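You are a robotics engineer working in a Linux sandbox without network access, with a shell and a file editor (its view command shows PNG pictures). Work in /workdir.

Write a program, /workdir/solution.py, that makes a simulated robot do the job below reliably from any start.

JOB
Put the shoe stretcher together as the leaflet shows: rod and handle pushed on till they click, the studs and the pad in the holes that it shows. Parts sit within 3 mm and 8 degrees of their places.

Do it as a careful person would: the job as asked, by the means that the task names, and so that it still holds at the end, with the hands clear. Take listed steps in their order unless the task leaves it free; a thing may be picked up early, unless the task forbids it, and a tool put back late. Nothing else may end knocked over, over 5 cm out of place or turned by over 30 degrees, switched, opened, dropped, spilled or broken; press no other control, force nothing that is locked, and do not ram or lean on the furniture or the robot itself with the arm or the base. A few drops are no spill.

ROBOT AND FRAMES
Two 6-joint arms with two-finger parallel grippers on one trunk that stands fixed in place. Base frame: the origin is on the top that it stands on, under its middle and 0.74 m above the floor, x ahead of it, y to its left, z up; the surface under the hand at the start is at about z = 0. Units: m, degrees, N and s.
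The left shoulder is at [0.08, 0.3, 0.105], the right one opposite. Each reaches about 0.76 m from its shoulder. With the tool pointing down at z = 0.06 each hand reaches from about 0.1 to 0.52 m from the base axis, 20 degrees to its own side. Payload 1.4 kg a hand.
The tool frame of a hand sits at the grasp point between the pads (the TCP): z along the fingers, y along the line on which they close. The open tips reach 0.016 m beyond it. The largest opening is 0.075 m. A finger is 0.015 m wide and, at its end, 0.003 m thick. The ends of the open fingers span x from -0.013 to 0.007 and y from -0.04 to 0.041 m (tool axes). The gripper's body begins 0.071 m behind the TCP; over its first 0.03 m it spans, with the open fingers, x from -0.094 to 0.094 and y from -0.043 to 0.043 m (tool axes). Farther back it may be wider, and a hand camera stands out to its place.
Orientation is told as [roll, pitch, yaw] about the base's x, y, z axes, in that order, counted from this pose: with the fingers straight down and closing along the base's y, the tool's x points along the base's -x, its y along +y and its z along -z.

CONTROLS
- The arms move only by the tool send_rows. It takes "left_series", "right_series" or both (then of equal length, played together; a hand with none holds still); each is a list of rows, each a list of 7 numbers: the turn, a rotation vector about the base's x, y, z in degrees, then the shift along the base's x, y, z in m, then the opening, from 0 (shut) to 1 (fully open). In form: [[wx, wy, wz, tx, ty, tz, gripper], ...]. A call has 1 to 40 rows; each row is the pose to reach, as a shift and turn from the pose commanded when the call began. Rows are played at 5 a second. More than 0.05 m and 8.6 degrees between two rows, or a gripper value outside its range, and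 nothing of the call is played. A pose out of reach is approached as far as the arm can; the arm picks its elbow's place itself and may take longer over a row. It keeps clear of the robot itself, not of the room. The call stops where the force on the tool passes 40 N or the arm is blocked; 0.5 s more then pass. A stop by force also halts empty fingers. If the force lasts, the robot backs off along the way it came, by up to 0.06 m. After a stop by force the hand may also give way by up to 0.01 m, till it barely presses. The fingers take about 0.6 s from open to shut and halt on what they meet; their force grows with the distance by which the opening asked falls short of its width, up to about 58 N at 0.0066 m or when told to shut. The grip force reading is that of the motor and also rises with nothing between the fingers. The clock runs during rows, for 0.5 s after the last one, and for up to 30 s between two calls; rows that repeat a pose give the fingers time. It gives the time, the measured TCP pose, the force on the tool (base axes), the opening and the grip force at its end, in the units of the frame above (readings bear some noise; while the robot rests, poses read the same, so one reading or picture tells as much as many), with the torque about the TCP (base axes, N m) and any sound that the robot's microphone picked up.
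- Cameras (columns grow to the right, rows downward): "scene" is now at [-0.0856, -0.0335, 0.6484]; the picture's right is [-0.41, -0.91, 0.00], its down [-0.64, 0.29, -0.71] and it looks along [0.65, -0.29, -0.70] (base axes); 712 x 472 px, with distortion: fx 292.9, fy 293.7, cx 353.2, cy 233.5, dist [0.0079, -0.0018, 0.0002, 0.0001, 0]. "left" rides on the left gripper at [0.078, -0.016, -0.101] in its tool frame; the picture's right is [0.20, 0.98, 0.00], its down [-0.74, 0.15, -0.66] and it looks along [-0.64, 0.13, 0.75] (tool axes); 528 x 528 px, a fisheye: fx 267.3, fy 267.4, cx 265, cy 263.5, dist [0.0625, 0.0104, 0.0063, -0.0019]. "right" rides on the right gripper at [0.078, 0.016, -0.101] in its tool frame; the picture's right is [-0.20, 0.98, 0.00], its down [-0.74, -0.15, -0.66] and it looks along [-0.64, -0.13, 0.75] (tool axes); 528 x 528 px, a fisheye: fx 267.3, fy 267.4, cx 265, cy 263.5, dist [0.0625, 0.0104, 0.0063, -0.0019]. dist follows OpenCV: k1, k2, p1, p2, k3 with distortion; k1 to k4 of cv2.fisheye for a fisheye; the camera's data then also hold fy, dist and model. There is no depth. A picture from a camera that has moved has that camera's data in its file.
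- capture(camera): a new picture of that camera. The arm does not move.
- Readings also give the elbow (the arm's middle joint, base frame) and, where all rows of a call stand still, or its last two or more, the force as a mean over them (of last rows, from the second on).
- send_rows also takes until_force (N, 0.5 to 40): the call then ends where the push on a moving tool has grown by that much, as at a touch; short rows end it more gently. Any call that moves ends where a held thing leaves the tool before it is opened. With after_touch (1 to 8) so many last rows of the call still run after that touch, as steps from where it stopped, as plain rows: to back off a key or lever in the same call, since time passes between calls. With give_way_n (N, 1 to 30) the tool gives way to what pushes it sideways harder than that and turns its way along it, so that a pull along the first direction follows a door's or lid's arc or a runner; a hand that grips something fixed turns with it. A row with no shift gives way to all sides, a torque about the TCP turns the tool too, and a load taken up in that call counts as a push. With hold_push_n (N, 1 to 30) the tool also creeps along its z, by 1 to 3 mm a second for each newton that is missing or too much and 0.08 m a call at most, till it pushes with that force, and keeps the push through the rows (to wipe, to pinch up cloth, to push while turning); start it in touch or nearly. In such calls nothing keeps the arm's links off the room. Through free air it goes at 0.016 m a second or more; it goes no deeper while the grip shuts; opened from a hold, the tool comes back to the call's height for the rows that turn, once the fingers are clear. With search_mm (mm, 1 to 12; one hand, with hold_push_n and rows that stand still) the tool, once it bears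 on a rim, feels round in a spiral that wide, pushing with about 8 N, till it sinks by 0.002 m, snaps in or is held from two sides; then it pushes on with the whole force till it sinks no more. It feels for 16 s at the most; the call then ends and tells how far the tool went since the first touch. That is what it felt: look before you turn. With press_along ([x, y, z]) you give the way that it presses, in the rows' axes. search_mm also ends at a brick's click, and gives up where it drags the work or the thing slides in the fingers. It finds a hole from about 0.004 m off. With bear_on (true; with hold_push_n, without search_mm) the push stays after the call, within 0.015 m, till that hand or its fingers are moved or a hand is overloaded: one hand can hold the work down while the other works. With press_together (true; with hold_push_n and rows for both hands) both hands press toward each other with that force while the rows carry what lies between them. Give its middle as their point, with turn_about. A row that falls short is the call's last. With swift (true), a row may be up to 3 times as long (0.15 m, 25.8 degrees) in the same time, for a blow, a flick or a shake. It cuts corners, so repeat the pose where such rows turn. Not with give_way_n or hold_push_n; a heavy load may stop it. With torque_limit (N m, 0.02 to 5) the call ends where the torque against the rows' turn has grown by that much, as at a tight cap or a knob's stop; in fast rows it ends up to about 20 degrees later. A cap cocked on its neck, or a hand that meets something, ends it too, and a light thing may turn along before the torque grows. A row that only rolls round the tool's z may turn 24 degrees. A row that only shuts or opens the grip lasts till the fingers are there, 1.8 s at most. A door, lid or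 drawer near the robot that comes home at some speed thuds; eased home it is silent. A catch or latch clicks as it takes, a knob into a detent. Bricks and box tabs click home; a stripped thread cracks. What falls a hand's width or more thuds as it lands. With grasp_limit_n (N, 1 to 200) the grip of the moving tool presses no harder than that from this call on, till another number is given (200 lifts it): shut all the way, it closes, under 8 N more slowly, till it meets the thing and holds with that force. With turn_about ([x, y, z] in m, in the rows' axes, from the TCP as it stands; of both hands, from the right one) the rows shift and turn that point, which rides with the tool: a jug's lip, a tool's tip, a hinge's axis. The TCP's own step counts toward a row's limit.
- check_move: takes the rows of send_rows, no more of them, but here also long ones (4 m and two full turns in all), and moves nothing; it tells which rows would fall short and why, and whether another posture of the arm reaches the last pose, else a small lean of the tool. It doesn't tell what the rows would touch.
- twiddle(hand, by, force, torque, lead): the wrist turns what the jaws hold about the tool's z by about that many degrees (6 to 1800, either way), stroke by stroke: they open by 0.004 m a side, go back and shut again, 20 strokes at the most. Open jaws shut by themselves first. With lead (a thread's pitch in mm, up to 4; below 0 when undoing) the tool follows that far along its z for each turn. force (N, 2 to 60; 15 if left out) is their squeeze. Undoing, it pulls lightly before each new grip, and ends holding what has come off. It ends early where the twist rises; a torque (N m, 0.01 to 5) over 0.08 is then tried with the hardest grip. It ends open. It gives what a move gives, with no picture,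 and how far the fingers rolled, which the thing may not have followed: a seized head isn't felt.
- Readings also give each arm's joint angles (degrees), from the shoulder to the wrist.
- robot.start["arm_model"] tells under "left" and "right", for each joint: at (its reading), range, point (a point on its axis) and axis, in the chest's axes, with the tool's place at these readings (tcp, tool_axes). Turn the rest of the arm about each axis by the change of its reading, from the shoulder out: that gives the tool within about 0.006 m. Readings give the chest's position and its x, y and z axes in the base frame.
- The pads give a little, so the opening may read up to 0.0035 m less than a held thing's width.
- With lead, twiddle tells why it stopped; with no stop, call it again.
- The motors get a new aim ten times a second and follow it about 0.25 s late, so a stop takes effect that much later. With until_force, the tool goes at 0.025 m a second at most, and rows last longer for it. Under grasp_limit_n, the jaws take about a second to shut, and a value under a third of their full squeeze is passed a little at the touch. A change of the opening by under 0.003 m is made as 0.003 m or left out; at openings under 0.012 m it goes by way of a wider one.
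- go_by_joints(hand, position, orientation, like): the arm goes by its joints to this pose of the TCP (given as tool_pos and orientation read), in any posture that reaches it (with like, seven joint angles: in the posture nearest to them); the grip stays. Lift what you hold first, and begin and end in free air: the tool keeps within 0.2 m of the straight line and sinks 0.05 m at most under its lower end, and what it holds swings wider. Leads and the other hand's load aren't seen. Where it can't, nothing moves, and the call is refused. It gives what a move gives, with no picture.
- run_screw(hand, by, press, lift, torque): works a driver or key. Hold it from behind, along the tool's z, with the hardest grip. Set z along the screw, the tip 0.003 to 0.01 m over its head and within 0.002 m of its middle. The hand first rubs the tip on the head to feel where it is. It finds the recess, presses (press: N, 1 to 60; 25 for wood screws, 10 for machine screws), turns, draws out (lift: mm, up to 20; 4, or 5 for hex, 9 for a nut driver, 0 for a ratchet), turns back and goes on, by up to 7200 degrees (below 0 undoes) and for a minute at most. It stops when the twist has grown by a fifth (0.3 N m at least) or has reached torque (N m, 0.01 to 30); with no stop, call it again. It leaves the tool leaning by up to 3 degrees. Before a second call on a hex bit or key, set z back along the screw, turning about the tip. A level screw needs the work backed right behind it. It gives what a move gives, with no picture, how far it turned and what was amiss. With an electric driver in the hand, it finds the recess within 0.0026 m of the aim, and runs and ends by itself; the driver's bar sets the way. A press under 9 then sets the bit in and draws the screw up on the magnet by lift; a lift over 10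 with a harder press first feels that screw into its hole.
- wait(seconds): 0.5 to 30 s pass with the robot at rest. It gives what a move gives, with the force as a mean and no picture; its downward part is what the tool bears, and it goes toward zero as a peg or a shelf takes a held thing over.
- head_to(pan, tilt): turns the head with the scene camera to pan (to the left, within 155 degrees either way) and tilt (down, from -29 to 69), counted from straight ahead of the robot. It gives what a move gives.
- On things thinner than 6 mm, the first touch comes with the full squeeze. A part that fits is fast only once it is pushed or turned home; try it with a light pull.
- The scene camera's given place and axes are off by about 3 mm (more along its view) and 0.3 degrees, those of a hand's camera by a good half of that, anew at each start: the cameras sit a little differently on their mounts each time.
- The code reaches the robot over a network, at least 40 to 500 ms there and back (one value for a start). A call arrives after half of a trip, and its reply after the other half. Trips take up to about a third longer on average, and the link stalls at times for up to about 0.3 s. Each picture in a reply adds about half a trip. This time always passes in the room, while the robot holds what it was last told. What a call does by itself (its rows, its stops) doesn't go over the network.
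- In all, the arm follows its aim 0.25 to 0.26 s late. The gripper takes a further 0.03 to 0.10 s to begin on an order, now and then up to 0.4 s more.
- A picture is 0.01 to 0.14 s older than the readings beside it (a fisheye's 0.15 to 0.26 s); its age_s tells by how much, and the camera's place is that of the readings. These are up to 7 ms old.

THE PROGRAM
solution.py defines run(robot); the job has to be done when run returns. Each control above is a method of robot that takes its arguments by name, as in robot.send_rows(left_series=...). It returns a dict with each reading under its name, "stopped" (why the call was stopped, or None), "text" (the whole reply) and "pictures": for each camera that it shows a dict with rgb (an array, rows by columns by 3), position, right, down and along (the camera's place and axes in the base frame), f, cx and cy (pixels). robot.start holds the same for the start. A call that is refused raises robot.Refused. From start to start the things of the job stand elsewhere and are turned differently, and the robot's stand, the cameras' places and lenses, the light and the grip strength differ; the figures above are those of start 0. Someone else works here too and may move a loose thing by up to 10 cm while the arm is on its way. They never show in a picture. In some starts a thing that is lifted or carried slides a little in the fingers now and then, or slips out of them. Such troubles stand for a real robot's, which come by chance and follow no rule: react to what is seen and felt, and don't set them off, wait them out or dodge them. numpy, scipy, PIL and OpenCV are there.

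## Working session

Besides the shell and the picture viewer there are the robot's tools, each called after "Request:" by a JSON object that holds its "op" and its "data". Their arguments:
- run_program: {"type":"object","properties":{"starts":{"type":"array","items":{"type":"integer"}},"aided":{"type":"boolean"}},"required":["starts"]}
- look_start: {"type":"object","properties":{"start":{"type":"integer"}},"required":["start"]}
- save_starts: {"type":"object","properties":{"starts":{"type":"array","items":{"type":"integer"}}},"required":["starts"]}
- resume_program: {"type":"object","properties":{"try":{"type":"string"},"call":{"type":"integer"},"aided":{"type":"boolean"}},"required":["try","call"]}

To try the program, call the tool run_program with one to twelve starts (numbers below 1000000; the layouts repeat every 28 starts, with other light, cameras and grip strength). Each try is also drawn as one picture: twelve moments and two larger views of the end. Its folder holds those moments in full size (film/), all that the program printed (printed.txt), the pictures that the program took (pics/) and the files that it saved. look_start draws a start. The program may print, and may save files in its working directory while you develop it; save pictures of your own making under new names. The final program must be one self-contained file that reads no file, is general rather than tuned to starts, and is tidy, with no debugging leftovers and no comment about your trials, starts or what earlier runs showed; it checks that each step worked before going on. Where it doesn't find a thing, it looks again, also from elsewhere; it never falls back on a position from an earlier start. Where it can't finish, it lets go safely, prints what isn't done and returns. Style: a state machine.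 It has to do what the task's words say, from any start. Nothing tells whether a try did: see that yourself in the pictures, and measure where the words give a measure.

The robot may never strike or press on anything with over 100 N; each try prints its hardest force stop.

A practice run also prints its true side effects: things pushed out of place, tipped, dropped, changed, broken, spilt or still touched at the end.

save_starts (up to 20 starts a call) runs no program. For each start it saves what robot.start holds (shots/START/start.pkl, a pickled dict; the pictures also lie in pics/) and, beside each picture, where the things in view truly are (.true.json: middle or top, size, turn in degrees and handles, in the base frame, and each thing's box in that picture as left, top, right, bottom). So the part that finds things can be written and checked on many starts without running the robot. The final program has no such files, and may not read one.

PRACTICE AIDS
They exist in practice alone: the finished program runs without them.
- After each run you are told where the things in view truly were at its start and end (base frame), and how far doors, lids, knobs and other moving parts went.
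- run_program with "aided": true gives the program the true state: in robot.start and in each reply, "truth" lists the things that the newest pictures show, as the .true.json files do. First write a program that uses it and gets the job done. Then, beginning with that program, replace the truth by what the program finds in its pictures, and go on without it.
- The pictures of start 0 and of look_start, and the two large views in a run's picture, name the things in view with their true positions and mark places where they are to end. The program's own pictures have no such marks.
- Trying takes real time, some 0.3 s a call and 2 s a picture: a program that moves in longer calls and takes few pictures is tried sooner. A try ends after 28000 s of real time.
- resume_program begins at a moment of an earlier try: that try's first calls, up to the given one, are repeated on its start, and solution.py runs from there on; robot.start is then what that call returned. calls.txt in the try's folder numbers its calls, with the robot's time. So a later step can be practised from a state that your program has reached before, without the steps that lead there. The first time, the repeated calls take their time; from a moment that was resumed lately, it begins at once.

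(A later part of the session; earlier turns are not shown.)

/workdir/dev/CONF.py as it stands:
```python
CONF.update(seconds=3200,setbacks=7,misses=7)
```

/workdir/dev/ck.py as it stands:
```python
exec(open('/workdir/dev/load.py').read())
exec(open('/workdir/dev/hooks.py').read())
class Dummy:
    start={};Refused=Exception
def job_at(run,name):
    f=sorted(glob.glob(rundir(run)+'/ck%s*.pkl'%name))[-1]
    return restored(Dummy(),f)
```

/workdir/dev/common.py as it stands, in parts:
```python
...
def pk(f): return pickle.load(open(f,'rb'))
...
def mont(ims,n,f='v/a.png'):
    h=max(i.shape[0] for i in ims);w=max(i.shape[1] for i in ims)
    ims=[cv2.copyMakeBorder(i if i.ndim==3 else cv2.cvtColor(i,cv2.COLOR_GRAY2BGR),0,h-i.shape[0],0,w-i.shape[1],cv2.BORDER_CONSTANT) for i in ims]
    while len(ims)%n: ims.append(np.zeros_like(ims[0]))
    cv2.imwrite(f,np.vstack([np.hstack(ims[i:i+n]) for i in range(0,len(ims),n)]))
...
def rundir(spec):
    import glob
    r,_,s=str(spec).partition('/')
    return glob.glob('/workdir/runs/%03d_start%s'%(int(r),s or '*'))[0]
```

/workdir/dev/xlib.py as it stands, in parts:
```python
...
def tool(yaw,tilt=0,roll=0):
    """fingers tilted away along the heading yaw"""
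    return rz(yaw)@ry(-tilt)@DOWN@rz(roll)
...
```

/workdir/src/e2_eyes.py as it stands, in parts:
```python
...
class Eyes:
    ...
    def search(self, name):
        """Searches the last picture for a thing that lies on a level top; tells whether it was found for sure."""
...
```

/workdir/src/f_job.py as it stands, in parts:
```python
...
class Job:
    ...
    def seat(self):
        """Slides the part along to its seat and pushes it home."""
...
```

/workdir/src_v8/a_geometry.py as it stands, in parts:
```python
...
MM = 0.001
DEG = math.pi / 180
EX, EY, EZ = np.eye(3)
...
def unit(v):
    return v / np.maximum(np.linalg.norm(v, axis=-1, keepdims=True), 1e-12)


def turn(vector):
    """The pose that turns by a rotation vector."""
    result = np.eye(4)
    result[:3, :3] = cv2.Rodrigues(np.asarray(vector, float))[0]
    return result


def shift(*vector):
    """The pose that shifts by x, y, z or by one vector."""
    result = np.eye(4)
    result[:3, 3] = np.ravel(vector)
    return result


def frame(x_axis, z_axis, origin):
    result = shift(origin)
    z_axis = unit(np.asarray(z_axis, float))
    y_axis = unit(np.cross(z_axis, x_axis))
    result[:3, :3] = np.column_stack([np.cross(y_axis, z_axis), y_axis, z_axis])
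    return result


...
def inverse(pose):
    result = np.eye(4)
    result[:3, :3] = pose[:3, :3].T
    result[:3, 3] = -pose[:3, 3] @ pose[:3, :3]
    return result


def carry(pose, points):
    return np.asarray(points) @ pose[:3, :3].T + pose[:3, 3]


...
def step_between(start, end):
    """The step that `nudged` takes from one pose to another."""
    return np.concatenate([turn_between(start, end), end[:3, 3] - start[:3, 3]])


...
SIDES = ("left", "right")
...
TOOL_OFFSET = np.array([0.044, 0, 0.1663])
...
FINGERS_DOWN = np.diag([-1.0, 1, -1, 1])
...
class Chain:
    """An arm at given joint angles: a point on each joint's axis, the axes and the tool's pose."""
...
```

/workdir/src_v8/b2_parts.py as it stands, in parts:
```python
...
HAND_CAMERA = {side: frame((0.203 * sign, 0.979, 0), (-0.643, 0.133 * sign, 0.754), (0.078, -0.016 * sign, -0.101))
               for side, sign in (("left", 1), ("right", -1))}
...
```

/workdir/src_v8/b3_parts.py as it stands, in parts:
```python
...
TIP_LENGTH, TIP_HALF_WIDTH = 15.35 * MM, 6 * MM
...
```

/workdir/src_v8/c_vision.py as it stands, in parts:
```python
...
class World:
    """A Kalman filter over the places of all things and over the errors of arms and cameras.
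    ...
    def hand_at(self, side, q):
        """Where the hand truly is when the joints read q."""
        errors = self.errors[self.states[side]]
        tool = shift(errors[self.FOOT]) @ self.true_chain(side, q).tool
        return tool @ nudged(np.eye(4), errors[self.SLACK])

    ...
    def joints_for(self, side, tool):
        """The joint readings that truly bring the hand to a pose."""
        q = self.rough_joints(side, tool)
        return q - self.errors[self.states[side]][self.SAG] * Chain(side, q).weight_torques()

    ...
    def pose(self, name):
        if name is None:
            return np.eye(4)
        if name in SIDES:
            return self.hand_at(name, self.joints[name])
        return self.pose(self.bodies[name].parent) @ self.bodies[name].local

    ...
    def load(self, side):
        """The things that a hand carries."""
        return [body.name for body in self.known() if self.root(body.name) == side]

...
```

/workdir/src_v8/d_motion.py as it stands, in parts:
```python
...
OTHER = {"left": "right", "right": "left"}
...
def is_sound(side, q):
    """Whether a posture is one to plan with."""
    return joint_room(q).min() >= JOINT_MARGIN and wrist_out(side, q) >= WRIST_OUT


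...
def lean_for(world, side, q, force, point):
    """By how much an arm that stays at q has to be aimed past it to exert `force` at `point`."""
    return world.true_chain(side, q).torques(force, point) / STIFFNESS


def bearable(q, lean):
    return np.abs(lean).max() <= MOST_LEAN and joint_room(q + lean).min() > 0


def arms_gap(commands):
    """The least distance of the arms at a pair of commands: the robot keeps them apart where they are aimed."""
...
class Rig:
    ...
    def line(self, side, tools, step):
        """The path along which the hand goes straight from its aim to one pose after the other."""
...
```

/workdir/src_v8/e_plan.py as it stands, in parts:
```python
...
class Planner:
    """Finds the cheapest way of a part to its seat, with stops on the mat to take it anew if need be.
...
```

```bash
cd /workdir && grep -n "def arm_solids" -B22 -A22 src/b*.py src/a*.py | cut -d- -f3- | cut -c1-190 | head -90; sed -n 1,69p dev/hooks.py | cut -c1-200; cat dev/t81.py | head -30
```

```text
NECK = Solid(carry(shift(-44, 0, 0) @ UP, lathe([(-200, 31), (-90, 31)], 12)), margin=2)
CAMERA_BLOCK = Solid(box((-11.5, 11.5), (-11.5, 11.5), (-24, 0)), margin=3)
LIMBS = [Solid(lathe([(-40, radius), (length / MM + 40, radius)], 8), margin=10)
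         for length, radius in ((0.105, 50), (UPPER_ARM, 50), (FOREARM, 45), (WRIST, 45))]
HAND_CAMERA = {side: frame((0.203 * sign, 0.979, 0), (-0.643, 0.133 * sign, 0.754), (0.078, -0.016 * sign, -0.101))
               for side, sign in (("left", 1), ("right", -1))}
TABLE = Solid(box((-1000, 1500), (-1500, 1500), (-50, 0)))
STAND = [Solid(carry(UP, lathe([(0, 50), (60, 50), (110, 36)], 12)), margin=8),
         Solid(np.vstack([box((-25, 25), (-25, 25), (100,)), box((-250, -10), (-70, 70), (700,))]), margin=10),
         *[Solid(box((25, 96), (200 * sign, 400 * sign), (0, 8))) for sign in (1, -1)]]


def part_solids(name, pose):
    return [(solid, righted(pose) if solid.upright else pose) for solid in SHAPES[name]]


def hand_solids(side, opening):
    """The gripper's solids with their poses in the tool's frame."""
    result = [(solid, shift(0, sign * opening / 2, 0)) for sign in (1, -1) for solid in FINGERS[sign]]
    return result + [(PALM, np.eye(4)), (NECK, np.eye(4)), (CAMERA_BLOCK, HAND_CAMERA[side])]


src/b2_parts.py:111:def arm_solids(chain):
    points = [chain.points[0] * [1, 1, 0], *chain.points[1:5]]
    return [(solid, frame(unit(b - a), chain.axes[1], a)) for solid, a, b in zip(LIMBS, points, points[1:])]
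# ---- dev hooks
import pickle, time, os, sys, traceback
np.set_printoptions(suppress=True, linewidth=200, precision=1)
DEV = dict(n=0, calls=0, truth=[], save=True, t0=time.time(), stop=None)
CONF = {}
if os.path.exists('/workdir/dev/CONF.py'): exec(open('/workdir/dev/CONF.py').read())
TRUE_NAME = dict(toe='toe block', heel='heel block', rod='stretcher rod', spacer='spacer', handle='handle', pad='instep pad', stud1='stud', stud2='stud', stud3='stud', rack='rack')
CENTRE = dict(toe=(-.076, 0, -.002), heel=(.0273, 0, -.001), rod=(.0715, 0, 0), spacer=(.02, 0, 0), handle=(.0165, 0, 0), pad=(-.0005, 0, 0), stud1=(-.001, 0, 0), stud2=(-.001, 0, 0), stud3=(-.001, 0,
def true_thing(w, name):
    c = carry(w.pose(name), CENTRE[name])
    t = [x for x in DEV['truth'] if TRUE_NAME[name] in x['name']]
    return c, (min(t, key=lambda x: np.linalg.norm(np.array(x['centre']) - c)) if t else None)
def truth_err(w, name):
    if not w.is_known(name): return ''
    c, t = true_thing(w, name)
    if t is None: return ''
    return 'err%s' % ((c - t['centre']) @ w.pose('toe')[:3, :3] * 1e3)
def overlay(w, pic, k=2):
    im = cv2.resize(np.ascontiguousarray(pic.raw[..., ::-1].astype(np.uint8)), None, fx=k, fy=k, interpolation=cv2.INTER_CUBIC)
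    cam = w.camera_pose(pic)
    for o in w.outlines(pic, [b.name for b in w.known()] + ['left', 'right']):
        off, sure = w.measure(pic, o, np.zeros((len(o.points), len(w.cov))), 2.5)
        for p, a, s in zip(pic.pixels(carry(inverse(cam), o.points)), off, sure):
            cv2.circle(im, tuple(int(round(v * k + (k - 1) / 2)) for v in p), 1 if k > 1 else 0, (0, 255, 0) if s > 0 and abs(a) < 1 else (0, 255, 255) if s > 0 else (255, 128, 0) if s < 0 else (0, 0,
    return im[::-1, ::-1] if pic.fisheye else im
class Spy:
    def __init__(s, robot):
        s.r = robot; s.start = robot.start; s.Refused = robot.Refused
        DEV['truth'] = robot.start.get('truth', [])
    def __getattr__(s, name):
        def f(**k):
            DEV['calls'] += 1
            r = getattr(s.r, name)(**k)
            if r.get('truth'): DEV['truth'] = r['truth']
            if name != 'capture':
                DEV['reply'] = r
                odd = [l for l in r['text'].splitlines() if not l.startswith(('stops so far', 'clock', 'left_', 'right_', 'chest', 'head', 'truth', 'left joints allow', 'right joints allow'))]
                if odd: print('   [%d] %s !! %s' % (DEV['calls'], name, ' | '.join(odd)[:300]))
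            else: DEV['last_capture'] = r
            return r
        return f
def dump_look(eyes, before, tag=''):
    w = eyes.world; job = DEV['job']
    DEV['n'] += 1
    extra = ''
    if job.name in PARTS and w.is_known(job.name):
        name = job.name
        extra = '| %s %s toe %s' % (name, truth_err(w, name), truth_err(w, 'toe'))
        if job.leg is not None and np.linalg.norm(job.off_seat(name)[1:]) < .03 and job.off_seat(name)[0] < PARTS[name].entry + .04:
            rel = inverse(job.seat_pose(name)) @ w.pose(name)
            extra += ' off%s tilt%s toe@%s %.1f bias%s' % (rel[:3, 3] / MM, rel[1:3, 0] / DEG, w.relative('toe', 'board')[:2, 3] / MM, heading(w.relative('toe', 'board')[:3, 0]) / DEG, job.rig.bias[jo
        elif job.leg is not None and w.root(name) is None:
            extra += ' miss%s' % (carry(inverse(w.pose(name) @ job.leg.grip.tool), w.pose(job.leg.side)[:3, 3]) / MM)
    print(' '.join((' '.join(['%s%d [%d] %s' % (tag, DEV['n'], DEV['calls'], eyes.picture.camera[0]), ' '.join('%s %.2f/%d' % (n, v.share, v.telling) for n, v in eyes.matches.items() if v.telling > 9 
    if DEV['save']:
        cv2.imwrite('o%03d.jpg' % DEV['n'], overlay(w, eyes.picture), [1, 85])
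        pickle.dump(dict(before=before, after=w.snapshot(), joints=dict(w.joints), mount=w.mount, camera=eyes.picture.camera, reply=DEV['last_capture'], lost=set(eyes.lost), name=job.name), open('p%03
def state_before(w):
    return pickle.dumps((w.snapshot(), dict(w.joints), dict(w.opening), dict(w.colours)))
_look = Eyes.look
def look(self, camera, *a, **k):
    before = state_before(self.world)
    r = _look(self, camera, *a, **k)
    dump_look(self, before, 'look ' if r else 'BADlook ')
    return r
Eyes.look = look
_search = Eyes.search
def search(self, name):
    before = state_before(self.world)
import glob,re,sys
rows=[]
for d in sorted(glob.glob('/workdir/runs/0[23][0-9]_start*')):
    try: L=open(d+'/printed.txt').read().splitlines()
    except: continue
    out={}
    i=0
    while i<len(L):
        m=re.match(r'SEAT (rod|handle)',L[i])
        if m:
            j=i+1;n=0;snap=False;why='';F=0
            while j<len(L) and not re.match(r'[A-Z_]+ ',L[j]):
                l=L[j]
                if l.strip().startswith('exert') and l.count('deg')==2 and ' 0deg' not in l[:16]:
                    n+=1;deg=re.findall(r'(\d+)deg',l)[0];F=re.findall(r'F \[ *([-\d.]+)',l)[0]
                if 'heard' in l: snap=True
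                if 'other arm' in l: why='X'
                if 'blocked' in l: why='B'
                j+=1
            if n: out.setdefault(m.group(1),[]).append('%d%s%s(%s°,%s)'%(3+3*n,'*' if snap else '-',why,deg,F))
            i=j
        else: i+=1
    if out: print(d.split('/')[-1],*['%s %s'%(k,' '.join(v)) for k,v in out.items()])
```

```bash
cd /workdir && cat dev/build.py; sed -n 83,140p dev/hooks.py | cut -c1-220; grep -n "^PALM\|^FINGERS\|^UPPER_ARM\|^STIFFNESS\|^SHOULDER" -A2 src/*.py | cut -c1-220; grep -n "^PARTS" -A16 src/b3_parts.py | cut -c1-200; grep -n "class Chain" -A45 src/a_geometry.py | cut -c1-160
```

```text
import sys,glob
ORDER=['a_geometry','b_shapes','b2_parts','b3_parts','c_vision','c2_search','d_motion','e_plan','e2_eyes','f_job']
text=''.join(open('/workdir/src/%s.py'%f).read() for f in ORDER)
for extra in sys.argv[1:]:
    text+='\n\n'+open('/workdir/dev/'+extra+'.py').read()
open('/workdir/solution.py','w').write(text)
compile(text,'solution.py','exec')
print(len(text.splitlines()),'lines')
    r = _follow(self, name, prior, *a)
    if r is not prior: print('   followed', name, step_between(old, self.world.bodies[name].local) / ([DEG] * 3 + [MM] * 3))
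    return r
Eyes.follow = follow
_exert = Rig.exert
def exert(self, leans, aims=()):
    w = self.world; t0 = {s: w.pose(s) for s in leans}
    _exert(self, leans, aims)
    R = DEV['job'].seat_pose(DEV['job'].name)[:3, :3] if not aims and DEV['job'].name in PARTS else w.pose('board')[:3, :3]
    if aims: print('   tips z', *[carry(w.pose(s), TIP_LENGTH * EZ)[2].round(4) for s in SIDES], end='')
    print('   exert', *[x for s in leans for x in (s[0], '%.0fdeg' % (np.abs(leans[s]).max() / DEG), (w.pose(s)[:3, 3] - t0[s][:3, 3]) @ R / MM, 'F', np.array(DEV['reply'][s + '_ft_force']) @ R)])
Rig.exert = exert
_first = Planner.first_leg
def first_leg(self):
    leg = _first(self); w = self.world
    print('   plan cost %.1f' % self.cost)
    for tb, pl, h in self.entries or []:
        side, g = self.holds[h]; rel = inverse(w.pose('board')) @ tb.poses[pl]; tool = tb.poses[pl] @ g.tool
        print('     ', side, 'c %.1f g %.1f' % (tb.costs[pl, h], g.cost), g.point / MM, 'tilt %.0f' % (math.acos(-tool[2, 2]) / DEG), 'q', np.round(w.joints_for(side, tool) / DEG).astype(int), 'at', rel[:2, 3] / MM, 'yaw
    return leg
Planner.first_leg = first_leg
_step = Job.step
def step(self, state):
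    DEV['job'] = self
    checkpoint(self, state)
    print('%s %s [call %d, %.0f s, clock %.0f]' % (state.name, self.name, DEV['calls'], time.time() - DEV['t0'], DEV.get('reply', {}).get('clock', 0)), flush=True)
    if time.time() - DEV['t0'] > CONF.get('seconds', 2400) or sum(self.setbacks.values()) > CONF.get('setbacks', 4) or self.misses > CONF.get('misses', 6) or CONF.get('stop', lambda j, s: 0)(self, state):
        print('DEV STOP'); return State.DONE
    n = sum(self.setbacks.values())
    r = _step(self, state)
    if sum(self.setbacks.values()) > n: print('  TROUBLE', self.problem)
    if state in (State.DRAW_BOARD, State.RETURN_BOARD): print('   drawn %.0f' % (self.drawn / MM), [(x['centre'], x['yaw']) for x in DEV['truth'] if 'board' in x['name']], self.world.pose('board')[:2, 3] / MM)
    if state is State.INSPECT: print('   final', {n: self.off_seat(n).round(4).tolist() for n in PARTS})
    if state is State.TAKE and self.leg: print('   closed %.1f for %.1f' % (self.world.opening[self.leg.side] / MM, self.leg.grip.width / MM))
    return r
Job.step = step
def checkpoint(job, st):
    w = job.world
    own = {k: v for k, v in job.__dict__.items() if k not in ('rig', 'world', 'eyes', 'leg', 'failed')}
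    own['problem'] = str(own['problem'])
    leg = job.leg and dict(job.leg.__dict__, grip=job.leg.grip.__dict__)
    state = dict(snap=w.snapshot(), world={k: v for k, v in w.__dict__.items() if k not in ('bodies', 'errors', 'cov')}, rig={k: v for k, v in job.rig.__dict__.items() if k not in ('robot', 'world')},
                 job=own, leg=leg, lost=job.eyes.lost, calls=DEV['calls'], n=DEV['n'], state=st.name)
    pickle.dump(state, open('ck%03d_%s.pkl' % (DEV['calls'], st.name), 'wb'))
def restored(robot, path):
    state = pickle.load(open(path, 'rb'))
    first = pickle.load(open('/workdir/shots/0/start.pkl', 'rb'))
    spy = Spy(robot); spy.start = first
    job = Job(spy); w = job.world
    w.restore(state['snap']); w.__dict__.update(state['world'])
    job.rig.__dict__.update(state['rig'])
    if 'command' not in state['rig']: job.rig.command = {s: job.rig.aim[s] + job.rig.lean[s] for s in SIDES}
    job.__dict__.update(state['job']); job.eyes.lost = state['lost']
    if state['leg']:
        job.leg = Leg.__new__(Leg); job.leg.__dict__.update(state['leg'])
        job.leg.grip = Grip.__new__(Grip); job.leg.grip.__dict__.update(state['leg']['grip'])
    DEV.update(calls=state['calls'], n=state['n'], job=job)
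    return job, State[state['state']]
src/a_geometry.py:109:SHOULDER = {"left": np.array([0.06, 0.3, 0.105]), "right": np.array([0.06, -0.3, 0.105])}
src/a_geometry.py:110:SHOULDER_OUT, UPPER_ARM, FOREARM, WRIST = 0.02, 0.264, 0.25224, 0.074
src/a_geometry.py-111-ELBOW_STRAIGHT = 13.76 * DEG
src/a_geometry.py-112-TOOL_OFFSET = np.array([0.044, 0, 0.1663])
--
src/a_geometry.py:115:STIFFNESS = np.array([80.0, 80, 80, 10, 10, 10])  # N m per radian that a joint lies off its aim
src/a_geometry.py:116:FINGERS_DOWN = np.diag([-1.0, 1, -1, 1])
src/a_geometry.py-117-MAX_OPENING = 0.075
src/a_geometry.py-118-
--
src/b2_parts.py:87:FINGERS = {sign: finger_solids(sign) for sign in (1, -1)}
src/b2_parts.py:88:PALM = Solid(box((7, -90), (-46, 46), (-61, -95)), margin=2)
src/b2_parts.py-89-NECK = Solid(carry(shift(-44, 0, 0) @ UP, lathe([(-200, 31), (-90, 31)], 12)), margin=2)
src/b2_parts.py-90-CAMERA_BLOCK = Solid(box((-11.5, 11.5), (-11.5, 11.5), (-24, 0)), margin=3)
77:PARTS = {
78-    "rod": Part("rod", shift(-0.0206, 0, 0), 20.6,
79-                [grip for cost, x in ((0, 80), (0.3, 65), (0.6, 50), (1.5, 100))
80-                 for grip in pinches(cost, (x, 0, 0), 8, [6, 2.5], range(-50, 51, 10))],
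81-                spins(15), [turn(1.86 * DEG * EY)], 34, clicks=True, key=1),
82-    "spacer": Part("spacer", shift(0.0059, 0, 0), 116.5, pinches(0, (19.75, 0, 0), 23.6, [5], range(-60, 61, 10)),
83-                   spins(15), [np.eye(4), UP], 6),
84-    "heel": Part("heel", shift(0.046, 0, 0), 76.4, heel_grips(), spins(360),
85-                 spins(90) + [UP], 8, above=4),
86-    "handle": Part("handle", shift(0.1032, 0, 0), 19.2,
87-                   pinches(0, (25.75, 0, 0), 53.6, [6, 3], range(-60, 61, 5)),
88-                   spins(180), [np.eye(4)], 34, clicks=True),
89-    "stud1": button("stud1", 0, 16, 3.7, 24), "stud2": button("stud2", 3, 16, 3.7, 24),
90-    "stud3": button("stud3", 4, 16, 3.7, 24), "pad": button("pad", 6, 27.4, 4.2, 41),
91-}
92-ON_RACK = {"rod": shift(-0.086, -0.009, 0.0237), "spacer": shift(0.115, -0.009, 0.0262),
93-           "handle": shift(0.222, 0.015, 0.0252), "pad": shift(-0.2353, 0.03, 0.0237) @ UP,
120:class Chain:
121-    """An arm at given joint angles: a point on each joint's axis, the axes and the tool's pose."""
122-
123-    def __init__(self, side, q):
124-        out = np.array([math.cos(q[0]), math.sin(q[0]), 0])
125-        across = np.array([-out[1], out[0], 0])
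126-
127-        def slope(angle):
128-            return out * math.sin(angle) + EZ * math.cos(angle)
129-
130-        pitch = q[1] + q[2] + q[3]
131-        shoulder = SHOULDER[side] + SHOULDER_OUT * out
132-        elbow = shoulder + UPPER_ARM * slope(q[1])
133-        wrist = elbow + FOREARM * slope(q[1] + q[2] - ELBOW_STRAIGHT)
134-        centre = wrist + WRIST * slope(pitch)
135-        swing = slope(pitch + math.pi / 2)
136-        z_axis = slope(pitch) * math.cos(q[4]) - across * math.sin(q[4])
137-        y_axis = across * math.cos(q[4]) + slope(pitch) * math.sin(q[4])
138-        cos, sin = math.cos(q[5]), math.sin(q[5])
139-        self.tool = np.eye(4)
140-        self.tool[:3, :3] = np.array([swing * cos + y_axis * sin, y_axis * cos - swing * sin, z_axis]).T
141-        self.tool[:3, 3] = centre + self.tool[:3, :3] @ TOOL_OFFSET
142-        self.points = np.array([SHOULDER[side], shoulder, elbow, wrist, centre, centre])
143-        self.axes = np.array([EZ, across, across, across, swing, z_axis])
144-
145-    def twists(self):
146-        return np.vstack([self.axes.T, np.cross(self.points, self.axes).T])
147-
148-    def torques(self, force, point):
149-        """The joint torques that exert `force` at `point`."""
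150-        return np.cross(self.axes, point - self.points) @ force
151-
152-    def weight_torques(self):
153-        """The torques that the arm's own weight puts on its joints."""
154-        masses = ((1.5, self.points[1:3].mean(0), 2), (1.0, self.points[2:4].mean(0), 3),
155-                  (0.9, self.points[4], 4), (0.8, carry(self.tool, [-0.035, 0, -0.1]), 6))
156-        return sum(self.torques(-9.81 * kg * EZ, at) * (np.arange(6) < n) for kg, at, n in masses)
157-
158-
159-def solve_joints(side, tools):
160-    """The joint angles for one tool pose or many, whatever their limits; NaN beyond the arm's length."""
161-    axes = tools[..., :3, :3]
162-    x, y, z = np.moveaxis(tools[..., :3, 3] - axes @ TOOL_OFFSET - SHOULDER[side], -1, 0)
163-    q0 = np.arctan2(y, x)
164-    cos, sin = np.cos(q0)[..., None], np.sin(q0)[..., None]
165-    outward, across = cos * axes[..., 0, :] + sin * axes[..., 1, :], cos * axes[..., 1, :] - sin * axes[..., 0, :]
```

```bash
cd /workdir && cat > dev/t85.py <<'E'
exec(open('/workdir/dev/ck.py').read())
rng=np.random.default_rng(1);Q=[]
runs=['35/39515','35/28009','35/43348','35/51042','35/35675','35/47207','35/54869','31/602','31/613','29/1009','29/2047','29/300']
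for run in runs:
  for name in ('rod','handle'):
    L=open(rundir(run)+'/printed.txt').read()
    m=re.search(r'SEAT %s \[call (\d+)'%name,L)
    job,_=job_at(run,'%03d_SEAT'%int(m.group(1)));w=job.world
    P=Planner(w,name);toe=w.pose('toe');n=0
    ok=np.argwhere(P.mount.costs+P.efforts<3.5)
    for it in range(400):
      if n>=(24 if name=='rod' else 8):break
      pl,h=ok[rng.integers(len(ok))];side,g=P.holds[h];other=OTHER[side]
      q=w.joints_for(side,P.mount.poses[pl]@g.tool)
      pitch=rng.uniform(-65,-10)*DEG
      f=shift(-0.139, 0, TIP_HALF_WIDTH * math.sin(abs(pitch)) - 0.020) @ turn(pitch * EY) @ FINGERS_DOWN@ turn((rng.random()<.3) * math.pi * EZ) @ shift(0, 0, -TIP_LENGTH)
      fq=w.joints_for(other,toe@f)
      if not(is_sound(side,q) and is_sound(other,fq)) or arms_gap({side:q,other:fq})<.03:continue
      lean=lean_for(w,side,q,-P.seat[:3,0],P.seat[:3,3]);k=rng.choice([0,.35,.35,.7]);dn=rng.choice([.3,.7])
      rows=[]
      for F in np.arange(0,40,1.25):
        hl=lean_for(w,other,fq,k*F*toe[:3,0]-np.clip(6+dn*F,10,25)*EZ,carry(w.hand_at(other,fq),TIP_LENGTH*EZ))
        if not(bearable(q,F*lean) and bearable(fq,hl)):break
        rows.append({side:q+F*lean,other:fq+hl})
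      if len(rows)<6 or min(arms_gap(r) for r in rows[::3]+rows[-1:])>.05:continue
      Q.append(dict(run=run,name=name,side=side,rows=rows));n+=1
    print(run,name,n,flush=True)
pickle.dump(Q,open('dev/queries.pkl','wb'));print(len(Q))
E
time python3 dev/t85.py | tr '\n' ';'
cat > dev/x7.py <<'E'
import pickle
def run(robot):
    Q=pickle.load(open('/workdir/dev/queries.pkl','rb'));w=World(robot.start);out=[]
    for i,q in enumerate(Q):
        path={s:list(np.linspace(w.joints[s],q['rows'][0][s],8)[1:-1])+[r[s] for r in q['rows']] for s in SIDES}
        def rows(s):
            st=Chain(s,w.joints[s]).tool
            return [[*map(float,x[:3]/DEG),*map(float,x[3:]),0.4] for x in (step_between(st,Chain(s,j).tool) for j in path[s])]
        try:t=robot.check_move(left_series=rows('left'),right_series=rows('right'))['text']
        except robot.Refused as e:t='REFUSED '+str(e)
        out.append(t)
        if i<6:print(i,len(q['rows']),t[:700])
    pickle.dump(out,open('answers.pkl','wb'))
E
python3 dev/build.py x7
```

```text
35/39515 rod 24;35/39515 handle 8;35/28009 rod 24;35/28009 handle 8;35/43348 rod 24;35/43348 handle 8;35/51042 rod 24;35/51042 handle 8;35/35675 rod 24;35/35675 handle 8;35/47207 rod 24;35/47207 handle 8;35/54869 rod 24;35/54869 handle 8;31/602 rod 24;31/602 handle 8;31/613 rod 24;31/613 handle 8;29/1009 rod 24;29/1009 handle 8;29/2047 rod 24;29/2047 handle 8;29/300 rod 24;29/300 handle 8;384;2543 lines
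real	0m14.965s
user	0m14.977s
sys	0m0.172s
```

Request:
{"op": "run_program", "data": {"starts": [0], "aided": true}}

```text
start 0: the program ran to its end; ended at 64 s after 384 calls; force stops 0; side effects: none; picture: runs/040_start0/film.png
truly, at the start (base frame, m): stretcher toe block middle [0.373, -0.172, 0.031], turned 126.0 degrees; length spacer middle [0.471, -0.468, 0.035], turned -45.0 degrees; stretcher heel block middle [0.661, -0.442, 0.032], turned -80.0 degrees; bunion stud middle [0.178, -0.203, 0.032], turned -45.0 degrees; bunion stud middle [0.212, -0.237, 0.032], turned -45.0 degrees; bunion stud middle [0.246, -0.271, 0.032], turned -45.0 degrees; instep pad middle [0.238, -0.178, 0.032], turned -45.0 degrees; stretcher rod middle [0.366, -0.362, 0.033], turned -135.0 degrees; stretcher handle middle [0.562, -0.525, 0.034], turned 129.0 degrees; parts rack middle [0.383, -0.366, 0.021], turned -45.0 degrees; shoe stretcher project board middle [0.446, -0.302, 0.005], turned -45.0 degrees; shoe stretcher leaflet middle [0.627, -0.068, 0.133], turned -45.0 degrees
truly, at the end (base frame, m): stretcher toe block middle [0.373, -0.172, 0.031], turned 126.0 degrees; length spacer middle [0.471, -0.468, 0.035], turned -45.0 degrees; stretcher heel block middle [0.661, -0.442, 0.032], turned -80.0 degrees; bunion stud middle [0.178, -0.203, 0.032], turned -45.0 degrees; bunion stud middle [0.212, -0.237, 0.032], turned -45.0 degrees; bunion stud middle [0.246, -0.271, 0.032], turned -45.0 degrees; instep pad middle [0.238, -0.178, 0.032], turned -45.0 degrees; stretcher rod middle [0.366, -0.362, 0.033], turned -135.0 degrees; stretcher handle middle [0.562, -0.525, 0.034], turned 129.0 degrees; parts rack middle [0.383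, -0.366, 0.021], turned -45.0 degrees; shoe stretcher project board middle [0.446, -0.302, 0.005], turned -45.0 degrees; shoe stretcher leaflet middle [0.627, -0.068, 0.133], turned -45.0 degrees
0 26 left hand would fall short: row 7, 8, 9, 10, 11, 12, 13, 14, 15, 16, 17, 18, 19, 20, 21, 22, 23, 24, 25, 26, 27, 28, 29, 30, 31, 32 (row 7: joint 6 at its end (1 is at the shoulder); short by 0.012 m and 96.0 degrees; another posture of the arm reaches the last pose)
1 22 every row is in reach
2 28 right hand would fall short: row 27 (row 27: the arm would meet the other arm; short by 0.006 m and 1.0 degrees; another posture of the arm reaches the last pose)
3 23 right hand would fall short: row 6 (row 6: the arm would meet the other arm; short by 0.106 m and 19.0 degrees; another posture of the arm reaches the last pose)
4 27 right hand would fall short: row 22 (row 22: the arm would meet the other arm; short by 0.005 m and 1.0 degrees; another posture of the arm reaches the last pose)
5 23 left hand would fall short: row 28, 29 (row 28: the arm would meet the other arm; short by 0.008 m and 2.0 degrees; another posture of the arm reaches the last pose)
```

```bash
cd /workdir && python3 dev/build.py hooks && cat > dev/t86.py <<'E'
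exec(open('/workdir/dev/load.py').read())
Q=pk('dev/queries.pkl');A=pk('runs/040_start0/answers.pkl')
data=[]
for q,a in zip(Q,A):
    if a.startswith('every'):
        data.append((q,None));continue
    ms=re.findall(r'\(row (\d+): ([^;]*); short by ([\d.]+) m and ([\d.]+)',a)
    if not ms:print(a[:200]);continue
    r,why,d,deg=min(ms,key=lambda m:int(m[0]));r=int(r)-7
    if 'other arm' in why and r>=1:
        side=re.search(r'(\w+) hand would fall short: row %d'%(r+7),a).group(1)
        a0,a1=q['rows'][r-1],q['rows'][r]
        L=np.linalg.norm((Chain(side,a1[side]).tool-Chain(side,a0[side]).tool)[:3,3])
        t=max(1-float(d)/max(L,1e-4),0)
        data.append((q,r-1+t))
def at(q,t):
    i=min(int(t),len(q['rows'])-2);f=t-i
    return {s:q['rows'][i][s]*(1-f)+q['rows'][i+1][s]*f for s in SIDES}
if __name__=='__main__' and len(sys.argv)>1:
  print(len(data),sum(t is None for q,t in data))
  hit=np.array([arms_gap(at(q,t)) for q,t in data if t is not None])/MM
  free=np.array([min(arms_gap(r) for r in q['rows']) for q,t in data if t is None])/MM
  print('hit',np.percentile(hit,[0,5,25,50,75,95,100]));print('free',np.percentile(free,[0,5,25,50,75,95,100]))
E
python3 dev/t86.py 1; sed -n 70,88p src/b2_parts.py
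```

```text
2678 lines
293 211
hit [-14.65 -11.1   -5.35   7.91  31.99  48.32  54.54]
free [-39.32 -21.4   -2.22  13.91  33.9   45.59  49.97]
SHAPES = {
    "board": board_solids(), "rack": rack_solids(), "leaflet": leaflet_solids(), "toe": toe_solids(),
    "heel": heel_solids(), "rod": rod_solids(), "spacer": [Solid(lathe([(0, 11.8), (39.5, 11.8)]), "black")],
    "handle": handle_solids(),
    **{name: button_solids("white in shade", (0, 7.96), (6.08, 7.96), (9.11, 6.94), (10.74, 2.93))
       for name in ("stud1", "stud2", "stud3")},
    "pad": button_solids("blue", (0, 13.72), (7.29, 13.72), (10.17, 10.83), (11.8, 5)),
}


def finger_solids(sign):
    tip = np.vstack([box((6.23, -5.69), (0, 2.75), (15.35,)), box((6.3, -31.69), (0.79, 8.02), (-14,))])
    root = np.vstack([box((6.4, -31.8), (0.69, 8.12), (-13,)), box((7, -62), (0, 26), (-50,)),
                      box((7, -88), (0, 26), (-72,))])
    return [Solid(tip * [1, sign, 1], "finger", margin=1), Solid(root * [1, sign, 1], "finger", margin=2, samples=0)]


FINGERS = {sign: finger_solids(sign) for sign in (1, -1)}
PALM = Solid(box((7, -90), (-46, 46), (-61, -95)), margin=2)
```

```bash
cd /workdir && cat > dev/t87.py <<'E'
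import sys;_a=sys.argv[1:];sys.argv=sys.argv[:1]
exec(open('/workdir/dev/t86.py').read())
def segs(side,q):
    c=Chain(side,q);p=c.points
    return [(p[1],p[2]),(p[2],p[3]),(p[3],p[4]),(p[4],carry(c.tool,[-.044,0,-.07])),(carry(c.tool,[0,0,-.07]),c.tool[:3,3]),(carry(c.tool,[.078,0,-.101]),)*2]
T=np.linspace(0,1,25)[:,None]
def sd(a,b):
    A=a[0]+T*(a[1]-a[0]);B=b[0]+T*(b[1]-b[0])
    return np.linalg.norm(A[:,None]-B,axis=2).min()
N='UFWHTC'
def table(r,side):
    a,b=segs(side,r[side]),segs(OTHER[side],r[OTHER[side]])
    return np.array([[sd(x,y) for y in b] for x in a])/MM
if _a:
  H=np.array([table(at(q,t),q['side']) for q,t in data if t is not None])
  F=np.array([np.min([table(r,q['side']) for r in (q['rows'] if t is None else q['rows'][:int(t)+1])],0) for q,t in data])
  print('least free distance (rows: pusher, cols holder)');print(F.min(0).round());print(np.percentile(F,2,axis=0).round())
  lim=F.min(0)
  print('hits within 4mm of the limit');print((H<lim+4).sum(0))
  print(len(H),((H-lim).reshape(len(H),-1).min(1)).round().astype(int))
E
python3 dev/t87.py 1
```

```text
least free distance (rows: pusher, cols holder)
[[332. 135. 135. 160. 205. 203.]
 [190.  81.  81.  56. 102. 161.]
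 [190. 104.  77.  10.  36. 100.]
 [194. 101.  74.   4.   6.  44.]
 [216. 104.  38.  11.   2.  24.]
 [213.  63.  31.  11.  17.  13.]]
[[365. 166. 166. 183. 214. 214.]
 [240. 105. 101. 110. 171. 230.]
 [235. 121. 102.  73. 109. 170.]
 [235. 133.  95.  37.  52. 113.]
 [252. 131.  81.  30.  21.  75.]
 [231.  91.  55.  19.  42.  93.]]
hits within 4mm of the limit
[[0 0 0 0 0 0]
 [0 0 0 0 0 0]
 [0 0 0 0 0 1]
 [0 0 0 0 0 1]
 [0 0 0 0 0 1]
 [0 0 0 0 0 0]]
82 [ 7 73 33 18 25 27 31 33 88 63 77 77 25  6 73 65 65 72 17 52 38  0 76 18 12 77 23 35 39 48 19 46 51 57 90 42 61 58 75 32 38 58 36 15 72 31 19 36  5 45 59 70 59 35 33  5 75 11 30 18 18 25 21 17  4 56
 26 76 26 86 37 72 32  9 84 30 33 76 32 37 18 23]
```

```bash
cd /workdir && cat > dev/t88.py <<'E'
exec(open('/workdir/dev/t87.py').read())
k=0
for (q,t) in data:
    if t is None:continue
    a=A[[id(x) for x in Q].index(id(q))]
    Tb=table(at(q,t),q['side'])
    who=re.findall(r'(\w+) hand would fall short',a)
    k+=1
    if k%2==0:print(q['run'][3:].ljust(5),q['name'][0],'P' if who==[q['side']] else 'H' if len(who)==1 else 'B','%4.1f'%t,' '.join('%s%s %3d'%(N[i],N[j],Tb[i,j]) for i,j in [(1,1),(1,2),(2,1),(1,3),(3,1),(2,2),(2,3),(3,2),(3,3),(4,1),(5,1),(5,2)]))
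E
python3 dev/t88.py
```

```text
39515 r P 14.3 FF 245 FW 243 WF 252 FH 240 HF 257 WW 241 WH 208 HW 212 HH 144 TF 220 CF 155 CW 116
39515 r P 15.5 FF 191 FW 191 WF 193 FH 215 HF 194 WW 190 WH 168 HW 185 HH 121 TF 189 CF 114 CW  70
39515 h P 29.4 FF 183 FW 183 WF 184 FH 211 HF 188 WW 183 WH 180 HW 183 HH 160 TF 209 CF 149 CW 106
28009 r B  8.3 FF 155 FW 155 WF 154 FH 170 HF 163 WW 147 WH 147 HW 145 HH 139 TF 184 CF 142 CW  75
28009 r P 14.3 FF 250 FW 243 WF 261 FH 244 HF 261 WW 224 WH 206 HW 213 HH 157 TF 232 CF 150 CW  93
28009 r P 14.5 FF 254 FW 245 WF 273 FH 245 HF 270 WW 239 WH 217 HW 211 HH 153 TF 230 CF 158 CW 108
28009 r B  4.0 FF 138 FW 138 WF 144 FH 158 HF 154 WW 132 WH 132 HW 132 HH 132 TF 205 CF 159 CW  86
28009 r P 11.0 FF 228 FW 225 WF 244 FH 226 HF 255 WW 221 WH 208 HW 204 HH 153 TF 223 CF 150 CW  95
28009 h P 22.0 FF 217 FW 217 WF 218 FH 251 HF 218 WW 217 WH 224 HW 217 HH 224 TF 235 CF 165 CW 129
43348 r P 10.4 FF 185 FW 183 WF 190 FH 187 HF 212 WW 182 WH 171 HW 178 HH 124 TF 207 CF 151 CW  88
43348 r P 21.0 FF 177 FW 177 WF 191 FH 217 HF 191 WW 191 WH 199 HW 178 HH 157 TF 167 CF  86 CW  67
43348 r P 25.2 FF 122 FW 122 WF 121 FH 143 HF 137 WW 119 WH  97 HW 119 HH  66 TF 189 CF 163 CW  99
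51042 r P  8.1 FF 209 FW 209 WF 262 FH 222 HF 262 WW 240 WH 236 HW 233 HH 200 TF 244 CF 162 CW 114
51042 r B 13.0 FF 160 FW 158 WF 155 FH 167 HF 160 WW 133 WH 132 HW 125 HH  91 TF 168 CF 116 CW  66
51042 r P 12.5 FF 191 FW 190 WF 199 FH 196 HF 206 WW 176 WH 171 HW 172 HH 135 TF 207 CF 140 CW  79
51042 r P 30.2 FF 154 FW 153 WF 149 FH 163 HF 153 WW 127 WH 127 HW 120 HH  96 TF 174 CF 139 CW 102
51042 r P 19.4 FF 225 FW 220 WF 239 FH 221 HF 239 WW 205 WH 189 HW 200 HH 151 TF 227 CF 147 CW  87
51042 h P  9.3 FF 139 FW 139 WF 145 FH 151 HF 169 WW 141 WH 140 HW 142 HH 140 TF 248 CF 219 CW 150
51042 h P 14.2 FF 152 FW 146 WF 161 FH 146 HF 188 WW 140 WH 130 HW 144 HH 130 TF 263 CF 231 CW 159
35675 r P 10.0 FF 196 FW 196 WF 192 FH 206 HF 194 WW 176 WH 174 HW 174 HH 152 TF 205 CF 135 CW  70
35675 r P 10.2 FF 238 FW 237 WF 229 FH 241 HF 229 WW 209 WH 203 HW 205 HH 169 TF 224 CF 146 CW  90
35675 r P 27.0 FF 212 FW 197 WF 214 FH 190 HF 174 WW 182 WH 146 HW 114 HH  52 TF 125 CF  95 CW  90
35675 h H 20.1 FF 166 FW 166 WF 154 FH 193 HF 155 WW 148 WH 151 HW 148 HH 151 TF 192 CF 139 CW  72
47207 r P 14.4 FF 161 FW 147 WF 161 FH 148 HF 187 WW 142 WH 125 HW 146 HH 103 TF 223 CF 190 CW 118
54869 r P 16.0 FF 193 FW 193 WF 175 FH 206 HF 166 WW 161 WH 157 HW 118 HH  78 TF 213 CF 286 CW 241
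54869 r H 12.1 FF 249 FW 249 WF 246 FH 256 HF 246 WW 226 WH 219 HW 220 HH 182 TF 230 CF 151 CW 100
54869 r H 18.1 FF 211 FW 211 WF 195 FH 224 HF 157 WW 183 WH 178 HW 112 HH  86 TF 194 CF 271 CW 223
602   r B 13.0 FF 134 FW 134 WF 142 FH 160 HF 172 WW 142 WH 138 HW 155 HH  97 TF 193 CF 148 CW  83
602   r P 20.0 FF 135 FW 134 WF 140 FH 147 HF 155 WW 129 WH 112 HW 129 HH  85 TF 196 CF 145 CW  72
602   h P 28.6 FF 151 FW 143 WF 158 FH 132 HF 180 WW 143 WH  80 HW 144 HH  72 TF 227 CF 176 CW 102
613   r P 22.0 FF 178 FW 178 WF 184 FH 217 HF 184 WW 183 WH 165 HW 183 HH 120 TF 179 CF 106 CW  78
613   r P 10.3 FF 128 FW 128 WF 132 FH 144 HF 163 WW 131 WH 138 HW 141 HH 118 TF 201 CF 169 CW 101
1009  r P  6.1 FF 215 FW 214 WF 222 FH 221 HF 227 WW 204 WH 202 HW 202 HH 177 TF 226 CF 147 CW  88
1009  r P 18.2 FF 196 FW 196 WF 186 FH 217 HF 182 WW 179 WH 181 HW 149 HH 135 TF 234 CF 305 CW 273
1009  h P 17.0 FF 251 FW 251 WF 268 FH 260 HF 268 WW 253 WH 252 HW 234 HH 208 TF 233 CF 150 CW 117
2047  r B 10.4 FF 239 FW 239 WF 258 FH 251 HF 252 WW 234 WH 228 HW 208 HH 168 TF 215 CF 143 CW 103
2047  r P 29.0 FF 235 FW 225 WF 251 FH 217 HF 190 WW 204 WH 164 HW 127 HH  68 TF 129 CF 141 CW 122
2047  r P 23.3 FF 270 FW 270 WF 262 FH 306 HF 201 WW 262 WH 274 HW 192 HH 192 TF 134 CF 141 CW 141
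2047  h P 12.1 FF 262 FW 262 WF 270 FH 276 HF 269 WW 252 WH 246 HW 238 HH 199 TF 238 CF 156 CW 118
300   r P 10.6 FF 153 FW 153 WF 161 FH 181 HF 185 WW 161 WH 167 HW 172 HH 131 TF 199 CF 147 CW  87
300   h P  9.1 FF 117 FW 114 WF 126 FH 123 HF 169 WW 120 WH 124 HW 137 HH 124 TF 264 CF 252 CW 185
```

```bash
cd /workdir && cat > dev/t89.py <<'E'
exec(open('/workdir/dev/t87.py').read())
from scipy.optimize import least_squares
# samples
S=[];Y=[]
for q,t in data:
    if t is None: 
        for r in q['rows'][::-3]:S.append(r);Y.append(0)
    else:
        S.append(at(q,t));Y.append(1)
        for r in q['rows'][:int(t)+1][::-3]:S.append(r);Y.append(0)
Y=np.array(Y)
def frames(side,q):
    c=Chain(side,q);p=c.points
    return [frame(unit(p[3]-p[2]),c.axes[1],p[3]),frame(unit(p[4]-p[3]),c.axes[1],p[4]),frame(c.tool[:3,2],c.axes[4],p[4]),c.tool@np.diag([1,1 if side=='left' else -1,1,1])]
FR=np.array([[frames(s,r[s]) for s in SIDES] for r in S])  # n,2,4,4,4
def segdist(a0,a1,b0,b1):
    u=a1-a0;v=b1-b0;w=a0-b0
    a=(u*u).sum(-1)+1e-12;b=(u*v).sum(-1);c=(v*v).sum(-1)+1e-12;d=(u*w).sum(-1);e=(v*w).sum(-1)
    s=np.clip((b*e-c*d)/(a*c-b*b+1e-14),0,1);t=np.clip((b*s+e)/c,0,1);s=np.clip((b*t-d)/a,0,1)
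    return np.linalg.norm(w+s[...,None]*u-t[...,None]*v,axis=-1)
# capsule: link, p0, p1, r
C0=[(0,[-250,0,0],[0,0,0],45),(1,[-74,0,0],[0,0,0],45),(2,[0,0,0],[50,0,0],45),
    (3,[-44,0,-166],[-44,0,-90],35),(3,[-40,-40,-80],[-40,40,-80],35),(3,[-20,0,-60],[0,0,5],20),(3,[78,-16,-101],[90,-16,-120],25),(3,[0,0,-120],[78,-16,-101],20)]
link=np.array([c[0] for c in C0]);x0=np.array([c[1]+c[2]+[c[3]] for c in C0],float)
def gaps(x,full=False):
    x=x.reshape(-1,7)*MM;F=FR[:,:,link]
    p0=np.einsum('nscij,cj->nsci',F[...,:3,:3],x[:,:3])+F[...,:3,3];p1=np.einsum('nscij,cj->nsci',F[...,:3,:3],x[:,3:6])+F[...,:3,3]
    D=segdist(p0[:,0,:,None],p1[:,0,:,None],p0[:,1,None],p1[:,1,None])-x[:,6,None]-x[:,6]
    D=D+((link[:,None]==3)&(link==3))
    return D/MM if full else D.reshape(len(D),-1).min(1)/MM
def res(x):
    g=gaps(x);return np.r_[np.where(Y==1,g,np.minimum(g,0)*.7),(x-x0.ravel())*.04]
best=None
for it in range(4):
  r=least_squares(res,x0.ravel()+np.random.default_rng(it).normal(0,8*(it>0),x0.size),loss='soft_l1',f_scale=3,max_nfev=40)
  g=gaps(r.x);print(it,'%.0f'%r.cost,'hit',np.percentile(g[Y==1],[0,5,25,50,75,95,100]),'free',np.percentile(g[Y==0],[0,.5,1,2,5]),flush=True)
  if best is None or r.cost<best.cost:best=r
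print(best.x.reshape(-1,7).round())
D=gaps(best.x,True)[Y==1];print(collections.Counter(tuple(sorted(np.unravel_index(d.argmin(),d.shape))) for d in D))
E
time python3 dev/t89.py | sed 's/np.int64//g'; grep -n "^def frame" -A8 src/a_geometry.py
```

```text
0 1081 hit [-4.58 -3.7   0.01  2.26  6.88 17.43 32.37] free [-18.82  -4.14  -3.52  -1.8    0.18]
1 1474 hit [-5.13 -2.08 -0.13  3.62 10.07 19.43 26.39] free [-13.13  -4.54  -3.36  -2.53  -0.72]
2 1840 hit [-5.76 -1.96  0.27  2.88 12.09 22.03 44.92] free [-13.22  -7.62  -5.7   -2.8    0.01]
3 1605 hit [-3.98 -1.21  0.88  3.    9.5  26.6  41.68] free [-9.24 -4.17 -3.58 -2.82 -0.9 ]
[[-249.   -2.   21.   60.  -27.  -14.   26.]
 [ -69.  -28.  -13.   14.  -30.   22.    2.]
 [  18.    1. -103.   77.    4.   17.   13.]
 [ -25.   19. -196.  -53.    5. -118.   10.]
 [ -15.  -25.  -79.  -69.   32.  -17.   -2.]
 [ -15.   22.  -57.   23.   -8.   17.   -8.]
 [ 106.  -23.   -5.   89.  -17. -129.   -8.]
 [  28.  -37. -136.   98.   18. -100.   -9.]]
Counter({((2), (6)): 35, ((2), (7)): 25, ((2), (2)): 5, ((2), (3)): 4, ((0), (0)): 4, ((0), (6)): 3, ((1), (2)): 2, ((2), (4)): 2, ((1), (4)): 1, ((2), (5)): 1})
44:def frame(x_axis, z_axis, origin):
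45-    result = shift(origin)
46-    z_axis = unit(np.asarray(z_axis, float))
47-    y_axis = unit(np.cross(z_axis, x_axis))
48-    result[:3, :3] = np.column_stack([np.cross(y_axis, z_axis), y_axis, z_axis])
49-    return result
50-
51-
52-def righted(pose, up=EZ):
real	3m5.708s
user	2m48.499s
sys	0m29.803s
```

```bash
cd /workdir && cat > dev/t90.py <<'E'
exec(open('/workdir/dev/t87.py').read())
def pts(r,a):
    b=OTHER[a];A=Chain(a,r[a]);B=Chain(b,r[b]);cam=(A.tool@HAND_CAMERA[a])[:3,3]
    Tt=B.tool@shift(-TOOL_OFFSET);L5=frame(B.axes[4],B.tool[:3,2],B.points[4])
    return carry(inverse(Tt),cam)/MM,carry(inverse(L5),cam)/MM
ims=[np.full((500,500,3),255,np.uint8) for _ in range(6)]
def dot(p,k,c,r):
    for j,(u,v) in enumerate(((0,2),(1,2),(0,1))):
        if abs(p[3-u-v])<(130 if j==2 else 50):cv2.circle(ims[3*k+j],(int(250+1.3*p[u]),int(250+1.3*p[v])),r,c,-1)
for q,t in data:
    for r in (q['rows'] if t is None else q['rows'][:int(t)+1]):
        for a in SIDES:
            for k,p in enumerate(pts(r,a)):dot(p,k,(0,160,0),1)
for q,t in data:
    if t is not None:
        for k,p in enumerate(pts(at(q,t),q['side'])):dot(p,k,(0,0,255),3)
for i,im in enumerate(ims):
    cv2.line(im,(250,0),(250,500),(200,200,200));cv2.line(im,(0,250),(500,250),(200,200,200));cv2.circle(im,(250,250),130,(200,200,200));cv2.putText(im,['tool','link5'][i//3]+[' xz',' yz',' xy'][i%3],(5,20),0,.6,(0,0,0))
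mont(ims,3)
E
python3 dev/t90.py
```

```text
(no output)
```

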